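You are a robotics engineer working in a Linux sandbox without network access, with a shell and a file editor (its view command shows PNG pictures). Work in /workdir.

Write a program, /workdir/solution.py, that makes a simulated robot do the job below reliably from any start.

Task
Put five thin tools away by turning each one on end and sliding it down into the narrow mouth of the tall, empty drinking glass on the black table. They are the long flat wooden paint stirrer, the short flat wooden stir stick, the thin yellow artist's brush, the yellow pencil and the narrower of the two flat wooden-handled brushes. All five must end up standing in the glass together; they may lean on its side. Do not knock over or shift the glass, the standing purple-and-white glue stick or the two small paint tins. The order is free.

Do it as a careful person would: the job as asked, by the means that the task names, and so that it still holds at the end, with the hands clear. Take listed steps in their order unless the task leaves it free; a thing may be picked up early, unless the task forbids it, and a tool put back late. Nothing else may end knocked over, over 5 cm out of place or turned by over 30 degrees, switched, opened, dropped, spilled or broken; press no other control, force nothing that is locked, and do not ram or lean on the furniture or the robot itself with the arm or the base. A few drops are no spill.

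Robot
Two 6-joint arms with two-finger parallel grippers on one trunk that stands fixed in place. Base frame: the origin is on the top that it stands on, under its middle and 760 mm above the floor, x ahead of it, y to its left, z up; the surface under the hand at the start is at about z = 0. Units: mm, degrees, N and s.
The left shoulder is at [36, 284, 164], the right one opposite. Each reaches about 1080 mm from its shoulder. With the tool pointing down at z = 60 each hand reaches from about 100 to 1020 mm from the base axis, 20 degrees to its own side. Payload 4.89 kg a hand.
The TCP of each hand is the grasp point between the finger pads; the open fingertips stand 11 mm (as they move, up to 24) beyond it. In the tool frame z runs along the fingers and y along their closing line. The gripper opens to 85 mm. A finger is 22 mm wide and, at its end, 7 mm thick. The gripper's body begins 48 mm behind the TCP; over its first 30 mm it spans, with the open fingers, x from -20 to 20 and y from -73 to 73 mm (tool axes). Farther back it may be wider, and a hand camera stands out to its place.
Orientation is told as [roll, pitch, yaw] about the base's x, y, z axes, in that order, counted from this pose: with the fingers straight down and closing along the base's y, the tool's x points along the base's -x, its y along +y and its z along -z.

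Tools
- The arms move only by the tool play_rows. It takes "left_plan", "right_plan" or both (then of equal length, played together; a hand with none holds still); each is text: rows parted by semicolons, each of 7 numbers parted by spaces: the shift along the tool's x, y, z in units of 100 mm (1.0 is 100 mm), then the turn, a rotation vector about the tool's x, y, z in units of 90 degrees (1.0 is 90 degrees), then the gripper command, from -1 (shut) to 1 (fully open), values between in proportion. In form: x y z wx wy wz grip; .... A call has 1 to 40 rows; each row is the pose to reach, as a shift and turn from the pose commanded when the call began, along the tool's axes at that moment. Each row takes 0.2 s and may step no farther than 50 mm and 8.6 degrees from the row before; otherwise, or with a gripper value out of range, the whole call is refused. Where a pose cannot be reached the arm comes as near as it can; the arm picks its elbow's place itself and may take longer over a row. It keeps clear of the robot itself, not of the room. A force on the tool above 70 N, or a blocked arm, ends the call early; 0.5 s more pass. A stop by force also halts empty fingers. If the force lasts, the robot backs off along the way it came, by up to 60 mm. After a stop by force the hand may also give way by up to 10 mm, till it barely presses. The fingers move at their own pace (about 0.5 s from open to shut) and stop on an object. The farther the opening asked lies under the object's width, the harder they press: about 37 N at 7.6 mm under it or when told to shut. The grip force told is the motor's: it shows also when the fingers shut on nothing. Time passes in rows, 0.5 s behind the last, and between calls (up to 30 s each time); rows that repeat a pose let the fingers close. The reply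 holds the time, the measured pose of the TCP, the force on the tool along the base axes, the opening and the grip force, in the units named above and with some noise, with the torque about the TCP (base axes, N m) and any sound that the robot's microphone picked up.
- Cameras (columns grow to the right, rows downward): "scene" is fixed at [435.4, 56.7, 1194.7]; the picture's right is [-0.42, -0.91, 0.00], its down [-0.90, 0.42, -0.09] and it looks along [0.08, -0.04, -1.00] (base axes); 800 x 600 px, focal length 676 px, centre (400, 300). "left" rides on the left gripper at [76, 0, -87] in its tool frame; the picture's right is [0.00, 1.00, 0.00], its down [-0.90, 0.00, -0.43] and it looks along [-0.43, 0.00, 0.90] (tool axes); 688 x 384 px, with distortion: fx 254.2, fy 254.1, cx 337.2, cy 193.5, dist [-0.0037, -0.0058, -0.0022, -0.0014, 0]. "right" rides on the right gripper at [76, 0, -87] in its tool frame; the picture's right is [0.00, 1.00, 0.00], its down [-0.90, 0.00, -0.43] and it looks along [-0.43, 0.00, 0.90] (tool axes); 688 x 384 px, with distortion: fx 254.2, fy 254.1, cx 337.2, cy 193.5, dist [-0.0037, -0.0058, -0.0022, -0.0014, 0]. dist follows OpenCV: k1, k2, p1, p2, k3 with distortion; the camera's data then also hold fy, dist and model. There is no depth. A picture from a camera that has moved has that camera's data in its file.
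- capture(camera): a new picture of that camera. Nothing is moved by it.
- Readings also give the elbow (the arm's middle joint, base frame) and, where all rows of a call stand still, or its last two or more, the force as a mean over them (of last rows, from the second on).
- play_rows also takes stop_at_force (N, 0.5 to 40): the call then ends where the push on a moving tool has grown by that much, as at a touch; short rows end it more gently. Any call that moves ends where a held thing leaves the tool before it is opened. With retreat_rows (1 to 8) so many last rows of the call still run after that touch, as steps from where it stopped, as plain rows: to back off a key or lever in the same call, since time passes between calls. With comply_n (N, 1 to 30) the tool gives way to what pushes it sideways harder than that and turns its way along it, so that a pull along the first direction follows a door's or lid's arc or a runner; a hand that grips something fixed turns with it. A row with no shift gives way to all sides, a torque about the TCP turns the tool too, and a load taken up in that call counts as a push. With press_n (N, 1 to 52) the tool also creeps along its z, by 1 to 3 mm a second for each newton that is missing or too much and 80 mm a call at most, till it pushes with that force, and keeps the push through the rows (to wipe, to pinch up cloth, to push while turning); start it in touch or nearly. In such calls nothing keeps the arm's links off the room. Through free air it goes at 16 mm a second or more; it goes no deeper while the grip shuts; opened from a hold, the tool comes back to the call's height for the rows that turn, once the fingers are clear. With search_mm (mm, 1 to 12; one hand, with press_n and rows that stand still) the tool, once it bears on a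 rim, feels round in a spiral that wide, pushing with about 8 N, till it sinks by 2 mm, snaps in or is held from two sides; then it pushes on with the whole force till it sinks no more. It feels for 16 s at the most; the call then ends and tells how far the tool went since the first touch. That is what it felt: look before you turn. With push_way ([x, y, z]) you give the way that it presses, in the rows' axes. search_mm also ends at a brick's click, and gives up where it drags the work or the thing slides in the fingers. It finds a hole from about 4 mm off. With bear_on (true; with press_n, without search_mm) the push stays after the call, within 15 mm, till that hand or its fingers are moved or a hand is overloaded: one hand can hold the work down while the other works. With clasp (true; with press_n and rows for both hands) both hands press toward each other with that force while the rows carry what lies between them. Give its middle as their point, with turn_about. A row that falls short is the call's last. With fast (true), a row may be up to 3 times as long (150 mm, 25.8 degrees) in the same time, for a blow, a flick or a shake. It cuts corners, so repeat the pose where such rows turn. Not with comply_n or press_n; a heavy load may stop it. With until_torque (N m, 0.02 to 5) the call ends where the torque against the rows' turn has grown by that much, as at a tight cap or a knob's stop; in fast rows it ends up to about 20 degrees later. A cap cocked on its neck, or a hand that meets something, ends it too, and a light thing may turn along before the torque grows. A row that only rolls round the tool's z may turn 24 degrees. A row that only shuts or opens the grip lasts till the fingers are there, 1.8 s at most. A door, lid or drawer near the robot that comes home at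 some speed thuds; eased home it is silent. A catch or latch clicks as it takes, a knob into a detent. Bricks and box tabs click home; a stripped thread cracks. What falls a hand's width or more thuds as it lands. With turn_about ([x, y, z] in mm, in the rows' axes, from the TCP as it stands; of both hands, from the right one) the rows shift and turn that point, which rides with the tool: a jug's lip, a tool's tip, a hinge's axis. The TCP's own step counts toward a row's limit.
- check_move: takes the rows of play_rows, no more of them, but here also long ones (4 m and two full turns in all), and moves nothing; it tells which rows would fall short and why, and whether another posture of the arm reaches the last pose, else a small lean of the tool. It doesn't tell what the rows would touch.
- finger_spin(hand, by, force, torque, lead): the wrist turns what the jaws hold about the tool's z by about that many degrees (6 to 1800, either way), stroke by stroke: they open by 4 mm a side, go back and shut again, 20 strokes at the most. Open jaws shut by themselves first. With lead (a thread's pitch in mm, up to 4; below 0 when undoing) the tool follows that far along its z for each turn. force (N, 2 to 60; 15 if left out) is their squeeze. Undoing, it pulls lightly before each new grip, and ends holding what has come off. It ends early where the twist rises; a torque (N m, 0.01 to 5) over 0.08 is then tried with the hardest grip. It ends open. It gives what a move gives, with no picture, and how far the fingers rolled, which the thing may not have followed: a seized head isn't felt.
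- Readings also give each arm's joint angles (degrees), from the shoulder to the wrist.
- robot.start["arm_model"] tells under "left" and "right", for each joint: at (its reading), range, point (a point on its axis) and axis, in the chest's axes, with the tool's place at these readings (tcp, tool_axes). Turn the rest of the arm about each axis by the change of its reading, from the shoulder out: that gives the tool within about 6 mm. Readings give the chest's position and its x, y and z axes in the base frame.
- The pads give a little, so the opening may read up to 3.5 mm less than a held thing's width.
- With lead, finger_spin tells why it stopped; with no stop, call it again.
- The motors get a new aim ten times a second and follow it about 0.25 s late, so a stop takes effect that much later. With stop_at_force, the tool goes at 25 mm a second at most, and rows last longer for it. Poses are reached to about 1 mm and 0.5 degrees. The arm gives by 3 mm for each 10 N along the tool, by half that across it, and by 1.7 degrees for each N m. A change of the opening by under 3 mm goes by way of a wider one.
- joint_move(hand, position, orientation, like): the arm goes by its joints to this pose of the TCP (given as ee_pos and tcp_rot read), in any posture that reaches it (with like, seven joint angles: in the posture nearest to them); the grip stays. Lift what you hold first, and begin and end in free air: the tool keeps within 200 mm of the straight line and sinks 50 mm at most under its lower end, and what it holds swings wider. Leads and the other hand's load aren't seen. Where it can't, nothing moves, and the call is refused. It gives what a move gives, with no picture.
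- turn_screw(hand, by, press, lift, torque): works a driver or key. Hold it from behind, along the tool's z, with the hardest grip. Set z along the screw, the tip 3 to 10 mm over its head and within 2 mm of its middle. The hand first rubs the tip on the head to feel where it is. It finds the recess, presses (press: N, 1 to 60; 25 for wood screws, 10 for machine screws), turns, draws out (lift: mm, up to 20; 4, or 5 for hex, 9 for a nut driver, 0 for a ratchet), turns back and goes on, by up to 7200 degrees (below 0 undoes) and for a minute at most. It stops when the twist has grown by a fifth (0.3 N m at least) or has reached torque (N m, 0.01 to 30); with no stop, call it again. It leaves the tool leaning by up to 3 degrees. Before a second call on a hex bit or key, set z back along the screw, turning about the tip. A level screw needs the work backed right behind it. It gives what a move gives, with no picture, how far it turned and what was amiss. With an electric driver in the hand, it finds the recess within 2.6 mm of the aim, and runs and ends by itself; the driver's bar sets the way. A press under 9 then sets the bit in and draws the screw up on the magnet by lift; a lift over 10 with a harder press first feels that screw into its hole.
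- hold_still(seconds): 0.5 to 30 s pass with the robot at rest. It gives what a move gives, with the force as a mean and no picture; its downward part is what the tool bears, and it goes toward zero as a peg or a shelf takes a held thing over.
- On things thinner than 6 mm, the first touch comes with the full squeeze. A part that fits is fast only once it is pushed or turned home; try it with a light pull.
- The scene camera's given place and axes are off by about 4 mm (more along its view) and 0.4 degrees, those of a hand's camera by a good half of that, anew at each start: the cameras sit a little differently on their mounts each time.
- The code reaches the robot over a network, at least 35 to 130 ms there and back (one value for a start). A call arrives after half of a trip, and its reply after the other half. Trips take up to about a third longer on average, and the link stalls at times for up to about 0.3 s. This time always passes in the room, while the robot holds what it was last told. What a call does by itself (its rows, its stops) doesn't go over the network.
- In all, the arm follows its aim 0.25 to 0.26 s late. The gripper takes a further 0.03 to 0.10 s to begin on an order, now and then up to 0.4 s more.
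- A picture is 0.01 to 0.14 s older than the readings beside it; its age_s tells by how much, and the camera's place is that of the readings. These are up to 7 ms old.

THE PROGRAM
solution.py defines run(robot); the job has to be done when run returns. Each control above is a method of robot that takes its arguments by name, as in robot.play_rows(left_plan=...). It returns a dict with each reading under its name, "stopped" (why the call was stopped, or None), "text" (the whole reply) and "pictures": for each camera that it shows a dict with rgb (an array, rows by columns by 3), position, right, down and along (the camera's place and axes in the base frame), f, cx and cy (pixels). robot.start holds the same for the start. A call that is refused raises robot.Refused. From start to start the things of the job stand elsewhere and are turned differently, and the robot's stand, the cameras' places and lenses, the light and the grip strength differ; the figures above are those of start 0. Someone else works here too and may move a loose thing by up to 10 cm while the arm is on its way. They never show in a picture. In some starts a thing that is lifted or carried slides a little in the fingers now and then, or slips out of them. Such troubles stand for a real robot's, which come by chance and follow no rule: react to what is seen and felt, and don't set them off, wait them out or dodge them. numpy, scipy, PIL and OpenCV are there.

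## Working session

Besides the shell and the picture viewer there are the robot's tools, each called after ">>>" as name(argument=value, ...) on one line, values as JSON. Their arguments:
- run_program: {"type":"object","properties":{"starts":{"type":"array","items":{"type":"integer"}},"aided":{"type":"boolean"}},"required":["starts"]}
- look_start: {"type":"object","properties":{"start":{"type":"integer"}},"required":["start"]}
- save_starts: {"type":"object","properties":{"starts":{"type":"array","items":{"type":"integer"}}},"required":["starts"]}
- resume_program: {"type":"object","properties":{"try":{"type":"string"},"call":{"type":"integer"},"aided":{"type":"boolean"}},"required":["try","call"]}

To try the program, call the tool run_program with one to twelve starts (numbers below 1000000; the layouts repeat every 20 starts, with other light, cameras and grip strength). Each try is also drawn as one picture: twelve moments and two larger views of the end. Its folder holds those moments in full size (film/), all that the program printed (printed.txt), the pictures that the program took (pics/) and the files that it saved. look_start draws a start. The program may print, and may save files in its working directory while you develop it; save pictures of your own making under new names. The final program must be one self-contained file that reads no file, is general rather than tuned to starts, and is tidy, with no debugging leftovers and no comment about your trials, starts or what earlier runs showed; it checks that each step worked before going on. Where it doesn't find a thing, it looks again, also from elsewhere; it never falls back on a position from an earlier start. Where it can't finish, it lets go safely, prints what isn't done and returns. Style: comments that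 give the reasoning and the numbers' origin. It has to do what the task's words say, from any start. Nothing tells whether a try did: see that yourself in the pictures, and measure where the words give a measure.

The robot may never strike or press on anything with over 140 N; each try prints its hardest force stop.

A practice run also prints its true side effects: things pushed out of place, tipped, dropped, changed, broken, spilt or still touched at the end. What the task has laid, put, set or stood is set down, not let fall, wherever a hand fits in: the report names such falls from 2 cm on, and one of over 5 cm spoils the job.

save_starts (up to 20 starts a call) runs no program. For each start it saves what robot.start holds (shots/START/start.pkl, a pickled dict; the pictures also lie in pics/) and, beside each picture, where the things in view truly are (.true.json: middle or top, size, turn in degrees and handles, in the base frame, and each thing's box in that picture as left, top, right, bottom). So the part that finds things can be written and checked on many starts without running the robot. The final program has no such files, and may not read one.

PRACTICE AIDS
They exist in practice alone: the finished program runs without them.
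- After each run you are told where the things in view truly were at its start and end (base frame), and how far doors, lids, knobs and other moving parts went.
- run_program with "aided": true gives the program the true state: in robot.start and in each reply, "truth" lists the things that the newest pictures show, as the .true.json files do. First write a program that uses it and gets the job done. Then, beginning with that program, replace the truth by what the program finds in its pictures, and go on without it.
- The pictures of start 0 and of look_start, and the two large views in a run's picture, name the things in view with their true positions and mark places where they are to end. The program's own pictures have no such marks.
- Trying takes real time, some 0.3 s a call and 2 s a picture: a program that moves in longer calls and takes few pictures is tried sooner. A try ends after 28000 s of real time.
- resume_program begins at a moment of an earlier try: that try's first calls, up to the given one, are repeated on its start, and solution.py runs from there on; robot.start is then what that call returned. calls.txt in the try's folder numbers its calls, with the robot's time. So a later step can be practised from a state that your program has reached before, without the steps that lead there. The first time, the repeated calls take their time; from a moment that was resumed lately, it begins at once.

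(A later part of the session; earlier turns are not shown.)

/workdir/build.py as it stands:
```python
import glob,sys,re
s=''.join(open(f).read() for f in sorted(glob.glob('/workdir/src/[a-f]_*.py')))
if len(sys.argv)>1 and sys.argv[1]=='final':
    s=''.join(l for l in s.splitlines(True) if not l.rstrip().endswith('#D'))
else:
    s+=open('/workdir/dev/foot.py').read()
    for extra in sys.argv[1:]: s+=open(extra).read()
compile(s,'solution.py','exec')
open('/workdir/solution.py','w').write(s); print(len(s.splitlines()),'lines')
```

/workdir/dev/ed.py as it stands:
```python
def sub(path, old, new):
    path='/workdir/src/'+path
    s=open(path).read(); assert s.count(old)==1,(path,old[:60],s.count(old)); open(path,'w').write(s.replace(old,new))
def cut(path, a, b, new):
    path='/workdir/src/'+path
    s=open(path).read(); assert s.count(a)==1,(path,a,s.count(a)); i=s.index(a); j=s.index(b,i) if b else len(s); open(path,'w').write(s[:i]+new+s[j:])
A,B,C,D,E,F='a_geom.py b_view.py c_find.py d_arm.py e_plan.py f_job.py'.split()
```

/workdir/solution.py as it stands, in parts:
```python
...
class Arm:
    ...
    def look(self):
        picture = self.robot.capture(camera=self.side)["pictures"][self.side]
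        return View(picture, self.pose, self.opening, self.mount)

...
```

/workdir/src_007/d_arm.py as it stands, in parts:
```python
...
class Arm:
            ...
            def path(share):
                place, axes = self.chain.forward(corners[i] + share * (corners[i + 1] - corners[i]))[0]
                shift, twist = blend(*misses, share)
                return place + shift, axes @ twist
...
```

```bash
cd /workdir && cat src/[a-f]_*.py | grep -v '#D$' > /tmp/cur2.py && sed -n 930,1380p /tmp/cur2.py
```

```text
                  np.c_[other.pose[0] + hand[:, :3] @ other.pose[1].T, hand[:, 3]]]
        if other.held:
            parts.append(other.held[0].balls(other.held[1].out_of(other.pose)))
        return np.vstack(parts)


def gaps(arm, joints, opening, obstacles, pose=None):
    """How far the fingers' ends, and how far the rest of the arm, are from the nearest obstacle.
    Flat things are not mapped (canvas, rag, beads: up to 25 mm), so the hand's body stays above
    that, and the arm above the 45 mm of a cup that may have been overlooked."""
    model_pose, corners = arm.chain.forward(joints)
    place, axes = pose or model_pose
    (low, high, padding), links = hand_boxes(opening), arm_balls(model_pose, corners)
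    near = obstacles[np.abs(obstacles[:, :3] - place).max(1) < 260]
    local = (near[:, None, :3] - place) @ axes
    local[..., 1] = np.abs(local[..., 1])
    apart = np.linalg.norm(np.maximum(np.maximum(low - local, local - high), 0), axis=2) - near[:, 3:]
    apart = apart.min(0, initial=999) - padding
    down = axes[2] * [1, 0, 1]
    lowest = place[2] + np.minimum(low * down, high * down).sum(1) - high[:, 1] * abs(axes[2, 1]) - padding
    return apart[:2].min(), min(apart[2:].min(), lowest[2:].min() - 12, lowest[4:].min() - 25,
                                ball_gap(links, obstacles), np.min(links[:, 2] - links[:, 3]) - 45)


def pose_gaps(arm, pose, opening, obstacles):
    """As gaps(), for a pose; far below zero if the arm does not reach it."""
    joints = arm.chain.inverse(pose)
    return (-99, -99) if joints is None else gaps(arm, joints, opening, obstacles, pose)


def travel_gap(arm, joints, obstacles):
    """The least gap of an arm and of what it holds, which both keep some way above the table."""
    if joints is None:
        return -99
    pose = arm.chain.forward(joints)[0]
    least = min(*gaps(arm, joints, max(arm.opening, arm.asked), obstacles), pose[0][2] - 25)
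    if arm.held:
        balls = arm.held[0].balls(arm.held[1].out_of(pose))[::5]
        least = min(least, ball_gap(balls, obstacles), balls[:, 2].min() - 10)
    return least


def line_is_clear(arm, pose, shift, obstacles, wanted):
    """Whether a straight move from a pose keeps the wanted gap. It may pass nearer to a joint's stop
    than a planned pose does: drawing back from a glass near the shoulder folds the elbow that far."""
    steps = np.linspace(0, shift, int(np.linalg.norm(shift) / 12) + 2)[1:]
    return all(travel_gap(arm, arm.chain.inverse(shifted(pose, step), spare=1), obstacles) > wanted for step in steps)


def plan_way_out(room, arm):
    """A level shift after which the way up is free, as a tool may have lain under another. It also
    keeps the tool from being carried over the bottles on the stand: the swing to the glass bulges
    out by up to 80 mm."""
    obstacles = room.obstacles(arm)
    wanted = min(20, travel_gap(arm, arm.joints, obstacles)) - 2
    middle = arm.held[1].out_of(arm.pose).at(arm.held[0].length / 2)

    def cost(shift):
        halfway = ((middle + shift)[:2] + room.glass) / 2
        return np.linalg.norm(shift) + sum(4 * max(0, ROUND["stand"][0] + 80 - np.linalg.norm(halfway - xy))
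                                           for xy in room.round["stand"])

    shifts = [0 * UP] + [away * heading(way) for away in range(20, 200, 20) for way in range(0, 360, 30)]
    return next((shift for shift in sorted(shifts, key=cost) if line_is_clear(arm, arm.pose, shift, obstacles, wanted)
                 and line_is_clear(arm, shifted(arm.pose, shift), 150 * UP, obstacles, wanted)), 0 * UP)


def plan_route(room, arm, goal):
    """A way to a pose with 20 mm to spare, or with as much as its two ends have; None if there is
    none. It goes up, swings over and comes down, as low as it can, and is told as the swing's two
    ends, each a pose with its joint angles."""
    obstacles = room.obstacles(arm)

    def places_over(pose, joints):
        """Straight up; or at a slant, where that does not lead into the open."""
        wanted = min(20, travel_gap(arm, joints, obstacles)) - 3
        for way in [UP] + [UP + 0.7 * heading(degrees) for degrees in range(0, 360, 45)]:
            places = [(pose, joints)]
            for rise in (50, 60, 80, 100):
                if not line_is_clear(arm, places[-1][0], rise * way, obstacles, wanted):
                    break
                higher = shifted(places[-1][0], rise * way)
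                places.append((higher, arm.chain.inverse(higher)))
            places = [place for place in places if travel_gap(arm, place[1], obstacles) > 20]
            if places:
                break
        return places

    end = arm.chain.inverse(goal)
    swings = [] if end is None else product(places_over(arm.pose, arm.joints), places_over(goal, end))
    for up, over in sorted(swings, key=lambda swing: sum(pose[0][2] for pose, _ in swing)):
        count = int(np.abs(up[1] - over[1]).max() / np.radians(2)) + 2
        if all(travel_gap(arm, joints, obstacles) > 20 for joints in np.linspace(up[1], over[1], count)):
            return up, over
    return None


# Where a camera has what it looks at (tool frame): well above the fingers in its picture, or
# 35 degrees to the side, which lets it look down on a thing without the hand being over it.
AHEAD, ASIDE = np.array([-0.31, 0, 0.95]), np.array([0, 0.57, 0.82])


def looking_pose(room, arm, target, away, yaw, lift=0.0, roll=0.0, sight=AHEAD):
    """A pose whose camera sees a point from `away` mm or as much farther, or turned as little, as
    it takes to keep clear."""
    obstacles = room.obstacles(arm)
    for swerve, share in ((0, 1), (0, 0.5), (40, 1), (-40, 1), (90, 0.5), (-90, 0.5), (180, 0.5)):
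        axes = turn(heading(yaw + swerve) * np.radians(roll * share)) @ hand_axes(yaw + swerve, lift * share)
        for more in (0, 40, 80, 140):
            pose = target - axes @ (arm.mount.place + (away + more) * sight), axes
            if min(pose_gaps(arm, pose, 85, obstacles)) > 25:
                return pose
    raise NoWay(f"the {arm.side} camera has no place to look from")


# With a tool standing on the glass's floor, the fingers are 3 mm above the rim at this station.
RIM_STATION = GLASS_HEIGHT - GLASS_FLOOR + 3
# A tool that cannot be held that high is let go at most this far above the floor.
MOST_DROP = 17.0


def fingertip_low(pose, opening):
    """The height of the fingertips' lower corner."""
    return pose[0][2] + fingertip(opening) * pose[1][2, 2] - 11 * abs(pose[1][2, 0])


class Grasp:
    """The fingers close across a tool's width and meet its axis at `slant` degrees, the hand
    leaning toward its upper end, and the camera toward its foot unless `flipped`. The fingertips'
    deeper corner lies `depth` mm under the axis at `station`, or as deep as the surface under the
    tool allows; `play` is the gap at either side before closing."""

    def __init__(self, tool, lie, bedded, slant, station, depth, play, flipped=False):
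        self.tool, self.lie, self.station, self.play = tool, lie, station, play
        self.choices = bedded, slant, station, depth, play, flipped
        # The fingertips stay half a mm above the surface.
        height = tool.thickness / 2 - 0.5 if bedded else (lie.at(station)[2] - 0.5) / max(lie.normal[2], 0.01)
        self.depth, self.on_surface = min(depth, height), height < depth
        sine, cosine = np.sin(np.radians(slant)), np.cos(np.radians(slant))
        # The other corner of the 22 mm wide fingertip is the lowest point once the tool is upright.
        self.drop = max(0.0, RIM_STATION - (station - 22 * sine))
        # The stations that the pads cover, where a flat tool's whole edge counts.
        under = self.depth + tool.flat * tool.thickness / 2
        first = station - min(under * sine / max(cosine, 1e-6), 22 / sine - under * cosine / sine)
        last = station + under * cosine / sine
        self.cover = min(last, tool.solid[1]) - max(first, tool.solid[0])
        self.width = 2 * tool.half_width(np.linspace(first, last, 9)).max()
        self.opening = self.width + 2 * play
        x, z = cosine * lie.normal - sine * lie.axis, -sine * lie.normal - cosine * lie.axis
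        corner = lie.at(station) - self.depth * lie.normal
        axes = np.column_stack([x, lie.across, z])
        self.pose = corner + 11 * x - fingertip(self.width) * z, axes * [-1, -1, 1] if flipped else axes

    def at(self, lie):
        """The same grasp for a slightly different lie."""
        return Grasp(self.tool, Lie(lie.foot, lie.axis, self.lie.across), *self.choices)

    def above(self, height):
        return shifted(self.pose, height * self.lie.normal)


def grasp_options(room, tool, lie, for_glass):
    """Grasps of a tool counted from one of its ends, with costs that count like mm of missing
    clearance. For the glass the fingers take the upper end, at a slant that has the hand pointing
    14 to 35 degrees down at the mouth, since a level hand would bring the wrist near the table.
    Other grasps only serve to carry the tool to where there is room."""
    if for_glass:
        ways = product((55, 62, 69, 76), tool.solid[1] + np.array([10, 6, 2, -2, -6, -12]), [False])
    else:
        ways = product((90, 76, 69, 60, 50), np.arange(tool.solid[0] + 22, tool.solid[1], 6), (False, True))
    # The hand may lean to either side of a round tool, which gets a finger out of a narrow gap. It
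    # leans with a thin blade that lies clearly askew, as the squeeze would turn that over.
    askew = np.degrees(np.arcsin(lie.across[2]) * np.sign(lie.normal[2]))
    askew = askew if tool.thickness < 5 and 10 < abs(askew) < 40 else 0
    for (slant, station, flipped), roll in product(ways, {askew, 0} if tool.flat else (0, -20, 20, -45, 45)):
        # The end of a fingertip rides up over a thin tool on a surface, where its corner does not.
        if tool.thickness < 5 and slant > 70 \
                or sum(np.linalg.norm(lie.at(station) - miss) < 12 for miss in room.misses) > 1:
            continue
        rolled = Lie(lie.foot, lie.axis, turn(lie.axis * np.radians(roll)) @ np.cross(UP, lie.axis))
        group = []
        for depth in (3.5, 6, 10, 15):
            if roll and lie.at(station)[2] < depth + 16:        # the lower finger would meet the table
                break
            for play in (6, 4, 2.7, 2):
                grasp = Grasp(tool, rolled, tool.name in room.bedded, slant, station, depth, play, flipped)
                # The farther inside the pads a tool lies, the farther it may slide before it is lost.
                cost = 0.3 * max(0, 13 - grasp.cover) + 0.03 * max(0, 22 - grasp.cover) + 0.3 * (6 - play) \
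                    + 0.2 * max(0, 6 - grasp.depth) + 0.08 * (15 - grasp.depth) \
                    + (0.15 if tool.flat else 0.03) * abs(roll - askew)
                if for_glass:
                    cost += 0.2 * grasp.drop + 0.03 * abs(slant - 62)
                else:
                    cost += 0.02 * (90 - slant) + 0.03 * abs(station - 11 - tool.length / 2) \
                        + 2 * (not tool.may_stand) + flipped
                # The stir stick's rounded end, 2 mm thick, gives no hold while it lies on a surface.
                holds = grasp.cover > min(6, 1.5 * tool.thickness) \
                    and not (tool.thickness < 3 and grasp.on_surface and station > tool.length - 15)
                if holds and (grasp.drop <= MOST_DROP or not for_glass):
                    group.append((cost, grasp))
            if grasp.on_surface:
                break
        if group:
            yield sorted(group, key=lambda option: option[0])


def plan_grasp(room, arm, tool, lie, for_glass):
    """The best grasp that keeps clear of everything else, or None."""
    groups = [group for way_up, its_lie in ((tool, lie), (tool.upended, lie.upended(tool.length)))
              if way_up.may_stand or not for_glass for group in grasp_options(room, way_up, its_lie, for_glass)]
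    obstacles = room.obstacles(arm, but=tool.name)
    best_cost, best = np.inf, None
    for group in sorted(groups, key=lambda group: group[0][0]):
        for cost, grasp in group:
            rest = 0
            for height in (0, 15, 40):
                if cost >= best_cost:
                    break
                fingers, rest = pose_gaps(arm, grasp.above(height), grasp.opening, obstacles)
                # While another kind of grasp is left to try, a finger wants a gap 4.5 mm wider than
                # itself. As the last resort it may graze a neighbour, which gives way.
                tight = min(fingers - 1, fingers + grasp.play - 4.5) < 0 if for_glass else fingers < -0.5
                cost += np.inf if tight or rest < 0 else max(0, 4 - fingers) + 0.05 * max(0, 25 - rest)
            if cost < best_cost:
                best_cost, best = cost, grasp
            if rest < -12:      # the grasps of a group differ by less than that
                break
    return best


def plan_slide(room, arm, tool, lie):
    """For a tool that the fingers cannot get round: a pose of the shut fingers on top of it, and
    the level shift that brings it to where they can."""
    obstacles, balls = room.obstacles(arm, but=tool.name), tool.balls(lie)

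    def least_gap(pose, shifts):
        least = np.inf
        for shift in shifts:
            least = min(least, *pose_gaps(arm, shifted(pose, shift), 0, obstacles))
            if least <= 0:
                break
        return least

    presses = []
    for lift, yaw, station in product((0, 15, -15, 30, -30, 45, -45), range(0, 360, 20), np.linspace(*tool.solid, 7)):
        axes = hand_axes(yaw, lift)
        # The fingertips touch with their lower edge.
        top = lie.at(station) + UP * min(tool.thickness / 2, tool.half_width(station))
        pose = top - fingertip(0) * axes[:, 2] + 11 * np.sign(axes[2, 0].round(3)) * axes[:, 0], axes
        presses.append((min(12 - 0.1 * abs(lift), least_gap(pose, [0 * UP, 40 * UP])), pose))
    presses = sorted((press for press in presses if press[0] > 0), key=lambda press: -press[0])

    # A round tool would roll out from under the fingers if it were slid sideways.
    swerves = (0, 180) + (30, -30, 150, -150, 60, -60, 120, -120, 90, -90) * tool.flat
    for away, swerve in product((40, 70, 110, 150, 200), swerves):
        shifts = np.linspace(0, away * heading(bearing(lie.axis) + swerve), away // 10 + 1)
        gaps_on_way = [ball_gap(balls[::3] + np.r_[shift, 0], obstacles) for shift in shifts]
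        if min(gaps_on_way) < min(1, gaps_on_way[0]) - 1:
            continue
        best_gap, best = 0, None
        for gap, pose in presses:
            if gap > best_gap:
                gap = min(gap, least_gap(pose, [shifts[-1] + 40 * UP, *shifts[::-2]]))
            if gap > best_gap:
                best_gap, best = gap, pose
        # There has to be room 10 mm before the end, as the tool may lag behind the fingers.
        if best and plan_grasp(room, arm, tool, Lie(lie.foot + shifts[-2], lie.axis), for_glass=False):
            return best, shifts[-1]
    raise NoRoom("the fingers find no room to take it")


def carrying_pose(in_hand, lie):
    """The hand's pose that brings a held tool to a lie."""
    axes = np.column_stack([lie.axis, lie.across, lie.normal]) @ [in_hand.axis, in_hand.across, in_hand.normal]
    return lie.foot - axes @ in_hand.foot, axes


def resting_places(room, tool, now, clutter):
    """Level lies for a tool, the best first: on plain table or cloth near where it is now. For the
    stir stick, lying across a tin's lid is better still, as that leaves its ends free."""
    grid, marks = clutter
    spots = grid.xy[::6, ::6].reshape(-1, 2)
    options = []
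    for swerve in range(-180, 180, 20):
        axis = heading(bearing(now.across) - 90 + swerve)
        # 15 mm beyond either end and 30 mm to either side, for the fingers.
        patch = np.array([s * axis + t * np.cross(UP, axis) for t in (-30, -10, 10, 30)
                          for s in np.linspace(-1, 1, 15) * (tool.length / 2 + 15)])
        cells = (spots[:, None] + patch[:, :2] - grid.low) / grid.cell
        worst = ndimage.map_coordinates(marks, np.moveaxis(cells, -1, 0), order=0, cval=1).max(1)
        costs = np.linalg.norm(spots - now.at(tool.length / 2)[:2], axis=1) + 1500 * np.maximum(worst, 0.12)
        options += [(costs[i] + abs(swerve), np.r_[spots[i], 0], axis) for i in np.flatnonzero(worst < 0.35)]
        if tool.thickness < 3:
            options += [(abs(swerve), np.r_[xy, ROUND["tin"][1]], axis) for xy in room.round["tin"]]
    return [Lie(spot + UP * tool.thickness / 2 - axis * tool.length / 2, axis)
            for _, spot, axis in sorted(options, key=lambda option: option[0])[:2000]]


def plan_lay_down(room, arm, clutter):
    """A lie for the held tool, if possible with room to take it for the glass, and the hand's pose
    that brings it or the fingertips down there."""
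    tool, in_hand = arm.held
    # A flat tool that has turned over is set down askew on its edge, so that it tips over flat.
    roll = np.radians(20) * arm.holds_by_faces
    obstacles = room.obstacles(arm)
    tops = obstacles[:, 2] + obstacles[:, 3]
    for needs_room, lie in product((True, False), resting_places(room, tool, in_hand.out_of(arm.pose), clutter)):
        floor = lie.foot[2] - tool.thickness / 2
        if ball_gap(tool.balls(lie)[::5], obstacles[tops > floor + 1.5]) < 35 \
                or any(np.linalg.norm(lie.at(tool.length / 2) - miss) < 12 for miss in room.misses):
            continue
        pose = carrying_pose(in_hand, Lie(lie.foot, lie.axis, turn(lie.axis * roll) @ lie.across))
        pose = shifted(pose, max(0.0, -fingertip_low(pose, arm.opening)) * UP)
        way_up, its_lie = (tool, lie) if tool.may_stand else (tool.upended, lie.upended(tool.length))
        then = Grasp(way_up, its_lie, False, 66, way_up.solid[1], 6, 6)
        if needs_room:
            fits = pose_gaps(arm, pose, arm.opening + 12, obstacles)[1] > 5 \
                and min(pose_gaps(arm, then.pose, then.opening, obstacles)) > 8
        else:       # the place is bare, so the hand can do without most of its 12 mm over the table
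            fits = pose_gaps(arm, shifted(pose, 10 * UP), arm.opening + 12, obstacles)[1] > 0
        if fits and plan_route(room, arm, shifted(pose, 45 * UP)):
            return lie, pose
    raise Setback("there is no free place to lay it down")


# The hand comes at the glass on this heading: from its own side, and away from the stand.
APPROACH = -30.0
# The order of the work, and where each tool's axis is to meet the glass's floor and the level of
# its rim, in mm (ahead, to the left) of its middle as the hand sees it. Each leans toward its own
# part of the wall and leaves the near side free for the next; short before long, so that no tool
# already standing is in the fingers' way.
SLOTS = {STICK: ((13, 0), (22, 0)), NARROW_BRUSH: ((4, 0), (14, 0)), ARTIST_BRUSH: ((-4, -13), (1, -21)),
         PENCIL: ((-4, 14), (1, 21)), PADDLE: ((-12, 0), (-17, 0))}
TOOLS = {tool.name: tool for tool in SLOTS}


def plan_way_in(room, arm, slot, blocked, rng):
    """The lie on the glass's floor that the held tool can reach by sliding along its own axis, as
    near its slot as the others allow, and away from lies that proved `blocked`. Also tells how
    far above that lie the fingers have to stop; below zero, how much deeper they could go."""
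    tool, in_hand = arm.held
    count = 3000
    spread = rng.uniform(0, 1, (count, 1, 1)) ** 2
    spread[0] = 0
    aside = spread * rng.normal(0, 14, (count, 2, 2))
    swerve = np.round(spread[:, 0, 0] * rng.normal(0, 3, count)).clip(-5, 5) * 15
    to_base = turn(UP * np.radians(APPROACH))[:2, :2]
    ends = np.dstack([room.glass + (np.array(slot) + aside) @ to_base.T,
                      np.tile([GLASS_FLOOR, GLASS_HEIGHT], (count, 1))])
    lies = Lie(ends[:, 0], ends[:, 1] - ends[:, 0], heading(APPROACH + swerve + 90).T)

    def half_width(stations):
        """Of the room that it sweeps: all that is lower on the tool passes each station."""
        return np.interp(stations, tool.outline[:, 0], np.maximum.accumulate(tool.outline[:, 1]))

    # The wall must not be touched at all: 0.5 N at the rim would begin to tip the glass.
    stations = np.array([1, 14, 70, GLASS_HEIGHT - GLASS_FLOOR])
    half = half_width(stations)
    radius = np.minimum(half, tool.thickness / 2)
    wall = np.interp(stations, [0, stations[-1]], [GLASS_WELL, GLASS_MOUTH]) - radius
    to_wall = np.min([wall - np.linalg.norm((lies.at(stations) + side * (half - radius)[:, None]
                                             * lies.across[:, None])[..., :2] - room.glass, axis=2)
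                      for side in (-1, 1)], axis=(0, 2))
    to_others = np.full(count, 9.0)
    for other, lie in room.inside.values():
        balls = other.balls(lie)[::2]
        along, across, normal = [way @ balls[:, :3].T - np.sum(way * lies.foot, 1, keepdims=True)
                                 for way in (lies.axis, lies.across, lies.normal)]
        half = half_width(along)
        radius = np.minimum(half, tool.thickness / 2)
        apart = np.hypot(np.maximum(np.abs(across) - half + radius, 0), normal) - radius - balls[:, 3]
        to_others = np.minimum(to_others, apart.min(1))
    costs = 0.1 * np.linalg.norm(aside, axis=2).sum(1) + 0.02 * np.abs(swerve) \
        + 1.5 * np.maximum(0, 3 - to_wall) + np.maximum(0, 2.5 - to_others) + np.where(to_wall < 1.5, np.inf, 0)
    for lie in blocked:
        costs += 0.5 * np.maximum(0, 14 - np.linalg.norm(lie.at([0, stations[-1]]) - ends, axis=2).sum(1))

    obstacles = room.obstacles(arm)
    best_cost, best = np.inf, None
    for i in np.argsort(costs)[:300]:
        if costs[i] >= best_cost:
            break
        lie = lies.pick(i)
        pose = carrying_pose(in_hand, lie)
        drop = max(-10.0, GLASS_HEIGHT + 3 - fingertip_low(pose, arm.opening))
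        on_way = [shifted(pose, (max(drop, 0) + rise) * lie.axis) for rise in (0, 20, 150)]
        fingers, rest = np.min([pose_gaps(arm, each, arm.opening + 7, obstacles) for each in on_way], axis=0)
        cost = costs[i] + 0.7 * max(0, 2 - fingers) + 0.3 * max(0, 5 - rest)
        if rest > -3 and drop < MOST_DROP + 6 and cost < best_cost:
            best_cost, best = cost, (lie, drop)
    if best is None:
        raise Setback("it cannot be brought into the glass as it is held")
    return best


# ---------------------------------------------------------------- the job

# Where each camera looks over the table from, as (eye, yaw, lift). Together they see all that the
# left arm reaches from several sides, and the fingers stay above everything on the table.
SURVEY = {"right": [((250, -200, 380), 0, 0), ((420, -330, 400), 90, 0), ((680, -250, 400), 70, 10),
                    ((400, -50, 380), -80, -10), ((330, -130, 330), 10, -25)],
          "left": [((400, 330, 400), 0, 0), ((650, 330, 400), 10, 0), ((800, 330, 380), -90, 0),
                   ((720, 80, 380), -10, 10), ((620, 160, 400), -90, -10), ((560, 0, 400), 70, 0),
                   ((420, 80, 400), 0, 0), ((300, -80, 380), -30, -10)]}
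PARKED = {"left": np.array([330.0, 470.0, 400.0]), "right": np.array([330.0, -470.0, 400.0])}

# A tool's true lie scores 0.35 to 0.7, and what merely resembles it up to 0.3; pale wood on the
# white cloth may be as faint as that. In the fingers, where a tool is expected anyway and only a
# part of it may show, less will do.
FOUND, FAINT, CONFIRMED = 0.32, 0.26, 0.22


class Job:
    """The left hand takes the tools. The right one lends its camera, to see from the side how a
    tool sits in the fingers and how it stands in the glass."""

    def __init__(self, robot):
        self.robot = robot
        self.hand, self.watcher = Arm(robot, "left"), Arm(robot, "right")
        self.hand.other, self.watcher.other = self.watcher, self.hand
        self.room = Room()
        self.rng = np.random.default_rng(0)
        self.views, self.clutter, self.surveys = [], None, 0
        self.lost = {}      # by a tool's name: round which point to look for it anew
        self.unchecked = None       # a tool that was let go in the glass and not looked at since

    # ------------------------------------------------------------ moving and looking

    def travel(self, arm, goal):
        """To a pose, if need be by way of the arm's parking place."""
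        route = plan_route(self.room, arm, goal)
        if route is None and goal[0] is not PARKED[arm.side]:
            self.park(arm)
            route = plan_route(self.room, arm, goal)
        if route is None:
            raise NoWay(f"the {arm.side} arm has no clear way")
        arm.swing(route, goal)

    def park(self, arm):
        if np.linalg.norm(arm.pose[0] - PARKED[arm.side]) > 20:
            self.travel(arm, (PARKED[arm.side], HAND_DOWN))

    def look_at(self, arm, target, *how):
        """A view of a point; see looking_pose()."""
        arm.asked = 85.0
        self.travel(arm, looking_pose(self.room, arm, target, *how))
        return arm.look()

    def look_round(self, arm, target, away, ways):
        """Views of a point in several ways, as for looking_pose(): those that the arm can take."""
        views = []
```

```bash
cd /workdir && cat src/[a-f]_*.py | grep -v '#D$' > /tmp/cur3.py && sed -n 1380,1840p /tmp/cur3.py
```

```text
        views = []
        for way in ways:
            with suppress(NoWay):
                views.append(self.look_at(arm, target, away, *way))
        return views

    def survey(self):
        """Looks the whole table over, from other places each time, and finds all there is on it."""
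        room, views = self.room, []
        aside = heading(120.0 * self.surveys) * 50 * (self.surveys > 0)
        self.surveys += 1
        for arm, other in ((self.watcher, self.hand), (self.hand, self.watcher)):
            self.park(other)
            arm.asked = 85.0
            for eye, yaw, lift in SURVEY[arm.side]:
                pose = arm.eye_pose(eye + aside, yaw, lift)
                clear = [shifted(pose, rise * UP) for rise in (0, 80)
                         if min(pose_gaps(arm, shifted(pose, rise * UP), 85, room.obstacles(arm))) > 25]
                if clear and plan_route(room, arm, clear[0]):
                    self.travel(arm, clear[0])
                    views.append(arm.look())
        self.views = views
        calibrate(views, [self.hand.mount, self.watcher.mount])
        self.clutter = clutter_map(views)
        for kind, places in find_round_things(views).items():
            # What an earlier survey saw and this one does not may merely be hidden.
            room.round[kind] = places + [old for old in room.round[kind]
                                         if all(np.linalg.norm(old - xy) > 20 for xy in places)]
        if room.glass is None:
            self.find_glass(self.hand, room.round["glass"])
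        if room.glass is not None:
            room.lying.clear()
            self.spot([tool for tool in SLOTS if tool.name not in room.inside], views)
        for view in views:      # only their features are needed from now on
            view.blurred.clear()

    def spot(self, tools, views):
        """Notes where tools lie outside the glass. The best fits claim their places first, as the
        stir stick also fits half of the paint stirrer."""
        room, votes = self.room, Votes(views)
        fits = [(score, tool, lie) for tool in tools for score, lie in search_tool(views, votes, tool, self.rng)]
        unseen = set(tools)
        for score, tool, lie in sorted(fits, key=lambda fit: -fit[0]):
            is_faint = FAINT < score <= FOUND and lie.at(tool.length / 2)[2] < 15
            if (score > FOUND or is_faint) and tool in unseen and not room.is_taken(tool, lie):
                unseen.remove(tool)
                lie = rested(tool, lie)
                if is_faint:
                    lie = self.confirm(self.close_views(tool, lie), tool, lie)
                if lie and not room.is_in_glass(tool, lie):
                    room.lying[tool.name] = tool, lie
                    wide = wide_brush_beside(views, lie, self.rng) if tool is NARROW_BRUSH else None
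                    if wide:
                        room.lying[WIDE_BRUSH.name] = WIDE_BRUSH, wide

    def close_views(self, tool, lie):
        """Views from either side of a lying tool. Its height shows only between views that are well
        apart round its axis, so where one side is blocked, more are taken from the other."""
        # Facing as it will for the grasp spares the wrist a half turn.
        grasp = plan_grasp(self.room, self.hand, tool, lie, for_glass=True)
        middle, yaw = lie.at(tool.length / 2), bearing((grasp.lie if grasp else lie).axis)
        views = []
        for roll in (-27, 27, -50, 50, 0):
            views += self.look_round(self.hand, middle, 120 + 0.55 * tool.length, [(yaw, -12, roll)])
            sides = [angle_about(lie.axis, UP, view.eye - middle) for view in views]
            if views and np.ptp(sides) > np.radians(20):
                break
        return views

    def confirm(self, views, tool, lie):
        """The tool's lie if close views show it within 12 mm of this one, else None."""
        seen, score = find_near(views, tool, lie, self.rng) if views else (lie, 0)
        seen = rested(tool, seen)
        return seen if score > 0.9 * FOUND and seen.off(lie, tool.length) < 12 else None

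    def search(self, tool, near):
        """For a tool that is not where it was: first round a point, then over the whole table.
        Tells whether it was found."""
        lying = self.room.lying
        lying.pop(tool.name, None)
        self.park(self.watcher)
        views = self.look_round(self.hand, np.r_[near[:2], 20], 330,
                                ((0, 12, 0), (0, -15, 25), (0, -15, -25), (-80, -5, 0)))
        if len(views) > 1:
            self.spot([tool], views)
        if tool.name not in lying:
            self.survey()
        return tool.name in lying

    def find_lost(self):
        """Looks for each tool that has fallen or gone: on the table, or else in the glass."""
        while self.lost:
            name, near = self.lost.popitem()
            if not self.search(TOOLS[name], near):
                self.look_into_glass(TOOLS[name])
        self.room.doubts = []

    def find_glass(self, arm, places):
        """Checks the places that may be the glass from close by, and tells whether one of them is.
        Its rim scores 0.34 to 0.57 there, and anything else up to 0.22."""
        room, best, least = self.room, None, 0.25
        room.doubts = [cylinder_balls(xy, 32 + 8 * bool(room.inside), room.top) for xy in places]
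        for xy in places[:4]:
            views = self.look_round(arm, np.r_[xy, GLASS_HEIGHT], 190, ((0, 5, 0), (0, -18, 25), (0, -18, -25)))
            if len(views) < 2:
                continue
            xy, score = fit_glass(views, xy, self.rng)
            if score > least:
                best, least = xy, score
            if score > 0.33:
                break
        if best is None:
            return False
        room.doubts = []
        if room.glass is None or np.linalg.norm(best - room.glass) > 5:
            for _, lie in room.inside.values():
                lie.foot[:2] += best - room.glass
            room.glass = best
        return True

    # ------------------------------------------------------------ taking a tool

    def examine(self, tool):
        """Tells close views of a tool, once they show it where it was last seen, and brings its lie
        and those of its neighbours up to date."""
        room = self.room
        if tool.name not in room.lying:
            self.lost[tool.name] = room.glass
            self.find_lost()
        for _ in range(4):
            if tool.name not in room.lying:
                raise Setback("it is not on the table")
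            lie = room.lying[tool.name][1]
            views = self.close_views(tool, lie)
            if not views:
                raise NoWay("the camera has no place to look from")
            neighbours = [other for other, its_lie in room.lying.values()
                          if other is not tool and ball_gap(other.balls(its_lie), tool.balls(lie)) < 30]
            if neighbours:      # a finger has only 2 or 3 mm to spare between them
                calibrate(self.views + views, [self.hand.mount, self.watcher.mount])
            for each in [tool] + neighbours:
                expected = room.lying[each.name][1]
                seen = self.confirm(views, each, expected)
                if seen:
                    room.lying[each.name] = each, seen
                elif each in SLOTS:
                    self.lost[each.name] = expected.at(each.length / 2)
            has_stayed = tool.name not in self.lost
            self.find_lost()        # also a neighbour, which may now be in the fingers' way
            if has_stayed and tool.name in room.lying:
                return views
        raise Setback("it does not stay where it was seen")

    def slide_free(self, tool):
        """Slides a tool, under the shut fingertips, to where it can be taken."""
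        hand, lie = self.hand, self.room.lying[tool.name][1]
        pose, shift = plan_slide(self.room, hand, tool, lie)
        hand.grip(0)
        self.travel(hand, shifted(pose, 40 * UP))
        hand.line(shifted(pose, 14 * UP))
        hand.settle(shifted(pose, 14 * UP))
        if hand.feel(shifted(pose, -6 * UP), force=2.5, step=1.0):
            # The rubber pads hold it better than the table does; 4 N is 50 times its weight.
            hand.play([shifted(hand.pose, step) for step in np.linspace(0, shift, 25)],
                      press_n=4, push_way=(-UP @ hand.pose[1]).tolist())
            self.room.lying[tool.name] = tool, Lie(lie.foot + shift, lie.axis, lie.across)
        hand.line(shifted(hand.pose, 40 * UP))

    def take(self, tool):
        """Picks a tool up. Tells whether it is held in a way that serves for the glass."""
        hand, room = self.hand, self.room
        self.park(self.watcher)
        for _ in range(3):
            views = self.examine(tool)
            lie = room.lying[tool.name][1]
            for_glass = plan_grasp(room, hand, tool, lie, for_glass=True)
            grasp = for_glass or plan_grasp(room, hand, tool, lie, for_glass=False)
            if not grasp:
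                self.slide_free(tool)
                continue
            room.misses.append(grasp.lie.at(grasp.station))     # until the tool is lifted
            hand.grip(grasp.opening)
            self.travel(hand, grasp.above(40))
            hand.line(grasp.above(22))
            # A last look, since things get moved while the arm is on its way. A tool in glare still
            # scores 0.14, and the place that one has left up to 0.07.
            view, lie = hand.look(), lie if grasp.tool is tool else lie.upended(tool.length)
            seen, score = fit_lie([view], grasp.tool, lie, [4, 1.5, 0, 1.5, 0, 0], self.rng)
            if score > 0.11 and seen.off(lie, tool.length) < 5:
                break
            hand.line(grasp.above(60))
        else:
            raise Setback("it does not stay where it was seen")
        lie = rested(grasp.tool, fit_lie(views + [view], grasp.tool, lie, [1.5, 0.7, 1.5, 0.7, 1.5, 0], self.rng)[0])
        grasp = grasp.at(lie)

        self.close_on(grasp)
        del room.lying[tool.name]
        room.bedded.discard(tool.name)
        hand.line(shifted(hand.pose, 25 * grasp.lie.normal))
        room.misses.clear()
        drawn_out = shifted(hand.pose, plan_way_out(room, hand))
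        hand.line(drawn_out, shifted(drawn_out, 25 * UP))
        # Less than its width between the pads means that it has turned over.
        return bool(for_glass) and hand.opening > grasp.width - 3.5

    def close_on(self, grasp):
        """Goes down round a tool and shuts the fingers on it."""
        hand, room, lie = self.hand, self.room, grasp.lie
        hand.line(grasp.above(grasp.depth + 8))
        hand.settle(grasp.above(grasp.depth + 8))
        # The fingertips find the surface under a tool by touch. The table's height is known well,
        # that of anything else only from the pictures.
        hand.feel(grasp.above(-4 * grasp.on_surface), force=2.5, step=1.0)
        early = (hand.pose[0] - grasp.pose[0]) @ lie.normal
        if early > (4.5 if grasp.tool.name in room.bedded else 2.5):
            room.bedded.add(grasp.tool.name)
            hand.line(grasp.above(40))
            raise Setback("the fingers met something on the way down")
        hand.grip(0)
        # A fold of the cloth reads up to 2.5 mm, and no tool that little unless it stood on its edge.
        on_edge = abs(room.lying[grasp.tool.name][1].across[2]) > 0.5
        if not (0.7 * min(grasp.tool.thickness, 4) if on_edge else 3) < hand.opening < grasp.width + 3.5:
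            hand.grip(grasp.opening)
            hand.line(grasp.above(40))
            raise Setback("the fingers did not close on it")
        # Closing has brought it midway between the fingers.
        in_hand = lie.into(hand.pose)
        hand.held = grasp.tool, Lie(in_hand.foot * [1, 0, 1], in_hand.axis * [1, 0, 1], in_hand.across * [0, 1, 0])

    def lay_down(self):
        """Lays the held tool flat on a free place."""
        hand = self.hand
        tool = hand.held[0]
        self.park(self.watcher)
        for _ in range(2):      # once more if it turns over on the way
            by_faces = hand.holds_by_faces
            lie, pose = plan_lay_down(self.room, hand, self.clutter)
            self.travel(hand, shifted(pose, 45 * UP))
            if hand.holds_by_faces == by_faces:
                break
        touched = hand.feel(shifted(pose, 12 * UP), force=2.5, step=5) \
            or hand.feel(shifted(pose, -5 * UP), force=2.5, step=1.5)
        if not touched and hand.held[1].out_of(hand.pose).at(tool.length / 2)[2] > 20:
            self.room.misses.append(lie.at(tool.length / 2))
            hand.line(shifted(pose, 45 * UP))
            raise Setback("nothing bears it where it was to be laid")
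        if hand.pose[0][2] > pose[0][2] + 10:
            # One end has come down first. A firmer push swings it flat between the pads.
            hand.feel(shifted(pose, 3 * UP), force=8, step=1.5)
        if touched:
            hand.line(shifted(hand.pose, 1.0 * UP))
        self.let_go(12)
        self.room.lying[tool.name] = (tool, lie) if tool in SLOTS else (tool.upended, lie.upended(tool.length))
        hand.line(shifted(hand.pose, 50 * UP))

    def let_go(self, wider):
        self.hand.held = None
        self.hand.grip(self.hand.opening + wider)

    # ------------------------------------------------------------ the glass

    def watch(self):
        """The right camera's view of the glass and of what hangs over it, square to the hand."""
        return self.look_at(self.watcher, np.r_[self.room.glass, 130], 350, APPROACH + 90, 28)

    def measure_hold(self):
        """Finds how the tool sits in the fingers, where it may have slid or swung."""
        hand = self.hand
        views = [self.watch(), hand.look()]
        if hand.holds_by_faces:
            raise Setback("it has turned over in the fingers")
        tool, in_hand = hand.held
        lie, score = find_in_fingers(views, tool, in_hand, hand.pose, self.rng)
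        if score < CONFIRMED:
            raise Setback("it is not seen in the fingers")
        hand.held = tool, lie.into(hand.pose)

    def glass_has_stayed(self):
        """The right camera looks down on the rim, past the hand that waits over it. One such view
        scores 0.31 and more, and places the glass within 5 mm."""
        glass = self.room.glass
        views = self.look_round(self.watcher, np.r_[glass, GLASS_HEIGHT], 230, [(APPROACH, 0, 0, ASIDE)])
        xy, score = fit_glass(views, glass, self.rng) if views else (glass, 0)
        return score > 0.28 and np.linalg.norm(xy - glass) < 6

    def follow_glass(self):
        """Finds the glass again, within the 10 cm that it may have been moved."""
        was = self.room.glass
        self.park(self.hand)
        views = self.look_round(self.watcher, np.r_[was, GLASS_HEIGHT], 300,
                                ((0, 10, 0), (0, -18, 25), (0, -18, -25), (60, -25, 0)))
        places = [xy for _, xy in rim_peaks(views, "glass") if np.linalg.norm(xy - was) < 130] if views else []
        if not self.find_glass(self.watcher, places + [was]):
            raise Setback("the glass is not where it was")
        self.park(self.watcher)

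    def hover(self, slot):
        """Turns the held tool on end over the glass, its foot above all that stands in there."""
        lie, _ = plan_way_in(self.room, self.hand, slot, [], self.rng)
        rise = self.room.top - GLASS_FLOOR + 25
        self.travel(self.hand, shifted(carrying_pose(self.hand.held[1], lie), rise * lie.axis))

    def stand_in_glass(self, slot):
        """Slides the held tool down to the glass's floor and lets go."""
        hand, room = self.hand, self.room
        self.hover(slot)
        if not self.glass_has_stayed():
            self.follow_glass()
            self.hover(slot)
        blocked = []
        for _ in range(4):
            self.measure_hold()
            tool, in_hand = hand.held
            lie, drop = plan_way_in(room, hand, slot, blocked, self.rng)
            pose = carrying_pose(in_hand, lie)
            entry = shifted(pose, (room.top - GLASS_FLOOR + 12) * lie.axis)
            hand.line(entry)
            hand.settle(entry)
            # Long rows for most of the way, short ones for a gentle touch of the floor.
            if not hand.feel(shifted(pose, (max(drop, 0) + 10) * lie.axis), force=2.0, step=7):
                hand.feel(shifted(pose, drop * lie.axis), force=2.0, step=1.2)
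            reached = in_hand.out_of(hand.pose)
            if reached.foot[2] < GLASS_FLOOR + max(MOST_DROP, drop + 4):
                break
            blocked.append(lie)
            hand.line(shifted(hand.pose, (room.top + 25 - reached.foot[2]) * lie.axis))
        else:
            raise Setback("its way into the glass is blocked")
        self.let_go(7)
        room.inside[tool.name] = tool, Lie(np.r_[reached.foot[:2], GLASS_FLOOR], reached.axis, reached.across)
        self.unchecked = TOOLS[tool.name]
        hand.line(shifted(hand.pose, -55 * hand.pose[1][:, 2]))

    def look_into_glass(self, newcomer):
        """Finds how the tools stand in the glass. Tells whether the newcomer is seen among them."""
        room = self.room
        mouth = np.r_[room.glass, 110]
        views = [self.look_at(self.hand, mouth, 250, APPROACH, 22), self.watch(),
                 self.look_at(self.hand, mouth, 250, APPROACH, -5, -35)]
        upright = Lie(np.r_[room.glass, GLASS_FLOOR], UP)
        guesses = [room.inside[newcomer.name]] if newcomer.name in room.inside \
            else [(newcomer, upright), (newcomer.upended, upright)]
        (seen, score), tool = max(((find_in_glass(views, tool, lie, room.glass, self.rng), tool)
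                                   for tool, lie in guesses), key=lambda fit: fit[0][1])
        is_there = score > FOUND + 0.08 * room.is_taken(tool, seen)
        if is_there:
            room.inside[tool.name] = tool, seen
        for name, (tool, lie) in room.inside.items():
            if name != newcomer.name:
                # They hide each other, so one is taken to have moved only if that fits clearly better.
                seen, score = find_in_glass(views, tool, lie, room.glass, self.rng)
                if score > max(FOUND, lie_score(views, tool, lie) + 0.04) and not room.is_taken(tool, seen):
                    room.inside[name] = tool, seen
        return is_there

    def check_release(self):
        """Makes sure that the tool let go last has stayed in the glass."""
        room, tool = self.room, self.unchecked
        is_seen = self.look_into_glass(tool)
        self.unchecked = None
        if not is_seen:
            # The others may hide it: it counts as inside if it is nowhere on the table.
            released = room.inside.pop(tool.name)
            if self.search(tool, room.glass):
                raise Setback("it did not stay in the glass")
            room.inside[tool.name] = released

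    # ------------------------------------------------------------ all of it

    def clear_round(self, tool):
        """Lays aside a tool that is in the way of this one. The higher it lies, the farther it
        hinders, as the hand widens upward."""
        balls = tool.balls(self.room.lying[tool.name][1])
        for other, lie in self.room.lying.values():
            if other in SLOTS and other is not tool \
                    and ball_gap(other.balls(lie), balls) < 25 + 1.5 * lie.at(other.length / 2)[2]:
                self.take(other)
                self.lay_down()
                return

    def put_away(self, tool):
        try:
            serves = self.take(tool)
        except NoRoom:
            self.clear_round(tool)
            raise
        if not serves:
            self.lay_down()
            if not self.take(tool):
                raise Setback("it cannot be held by its end")
        self.stand_in_glass(SLOTS[tool])
        self.check_release()

    def recover(self):
        """After a setback: the hand comes free and empty, what it has dropped is looked for, and
        a check that was cut short is made up for."""
        hand, room = self.hand, self.room
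        if hand.held and hand.is_empty:
            tool = hand.held[0]
            hand.held, self.lost[tool.name] = None, hand.pose[0]
            # Until it is found, it may as well have come to stand in the glass or against it.
            room.doubts = [cylinder_balls(room.glass, 45, GLASS_FLOOR + tool.length)]
        if hand.held:
            self.lay_down()
        elif hand.pose[0][2] < 260:
            hand.line(shifted(hand.pose, 60 * UP))
        self.find_lost()
        if self.unchecked:
            self.check_release()

    def attempt(self, title, step, *arguments):
        """Tells whether a step went through."""
        try:
            step(*arguments)
        except (Setback, self.robot.Refused) as setback:
            print(f"{title}: {setback}")
            return False
        return True

    def do(self):
        room = self.room
        for _ in range(3):
            if room.glass is None or any(len(room.round[kind]) < count for kind, count in EXPECTED.items()):
                self.attempt("looking round", self.survey)
        if room.glass is None:
            raise Setback("the glass is nowhere to be seen")
        # Six tries for each tool, and four more at the end, when the others are out of its way.
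        for tool in [tool for tries in (6, 4) for tool in SLOTS for _ in range(tries)]:
            if tool.name in room.inside or self.attempt(tool.name, self.put_away, tool):
                continue
            if not any(self.attempt("recovering", self.recover) for _ in range(5)) and self.hand.held:
                raise Setback("the hand does not come free")

    def withdraw(self):
        """Both hands end empty and away from the things. What is still held is set down there."""
        hand = self.hand
        if hand.is_empty:
            hand.held = None
        for arm in (self.watcher, hand):
            self.park(arm)
        if hand.held:
            hand.feel(shifted(hand.pose, -hand.pose[0][2] * UP), force=4, step=4)
            self.let_go(20)
            hand.line(shifted(hand.pose, 150 * UP))


def run(robot):
    job = Job(robot)
    job.attempt("stopped", job.do)
    job.attempt("withdrawing", job.withdraw)
    left = [tool.name for tool in SLOTS if tool.name not in job.room.inside]
    print("not in the glass: " + ", ".join(left) if left else "all five tools stand in the glass")
```

```bash
cd /workdir && python3 - <<'EOF'
import sys; sys.path.insert(0,'dev')
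from ed import *
sub(F,'''One such view
        scores 0.31 and more, and places the glass within 5 mm."""''','''One such view
        mostly scores over 0.3 and places the glass within 5 mm; a doubt only costs a closer look."""''')
EOF
python3 build.py final && python3 dev/lint.py; cp solution.py final_025.py; rm -rf src_025; cp -r src src_025; diff final_023.py final_025.py
```

```text
1832 lines
undefined top self
undefined top lie
unused global run
unused def run
472,474c472,475
< def distinct(tool, lies, scores, count, apart):
<     """The best-scoring lies whose ends differ by `apart` mm at least."""
<     scores, chosen = scores.copy(), []
---
> def distinct(tool, lies, scores, count, apart, crowding=1.0):
>     """The best-scoring lies whose ends differ by `apart` mm at least. Each one chosen leaves those
>     within half a tool's length of it `crowding` times their score."""
>     scores, chosen, middles = scores.copy(), [], lies.at([tool.length / 2])[:, 0]
476c477,479
<         chosen.append(lies.pick(np.argmax(scores)))
---
>         best = np.argmax(scores)
>         chosen.append(lies.pick(best))
>         scores[np.linalg.norm(middles - middles[best], axis=1) < tool.length / 2] *= crowding
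601c604,605
<         return distinct(tool, lies, score, count, 22)
---
>         # The paint stirrer is so plain to see that it would draw all guesses for any wooden tool.
>         return distinct(tool, lies, score, count, 22, crowding=0.8)
1656c1660
<         scores 0.31 and more, and places the glass within 5 mm."""
---
>         mostly scores over 0.3 and places the glass within 5 mm; a doubt only costs a closer look."""
```

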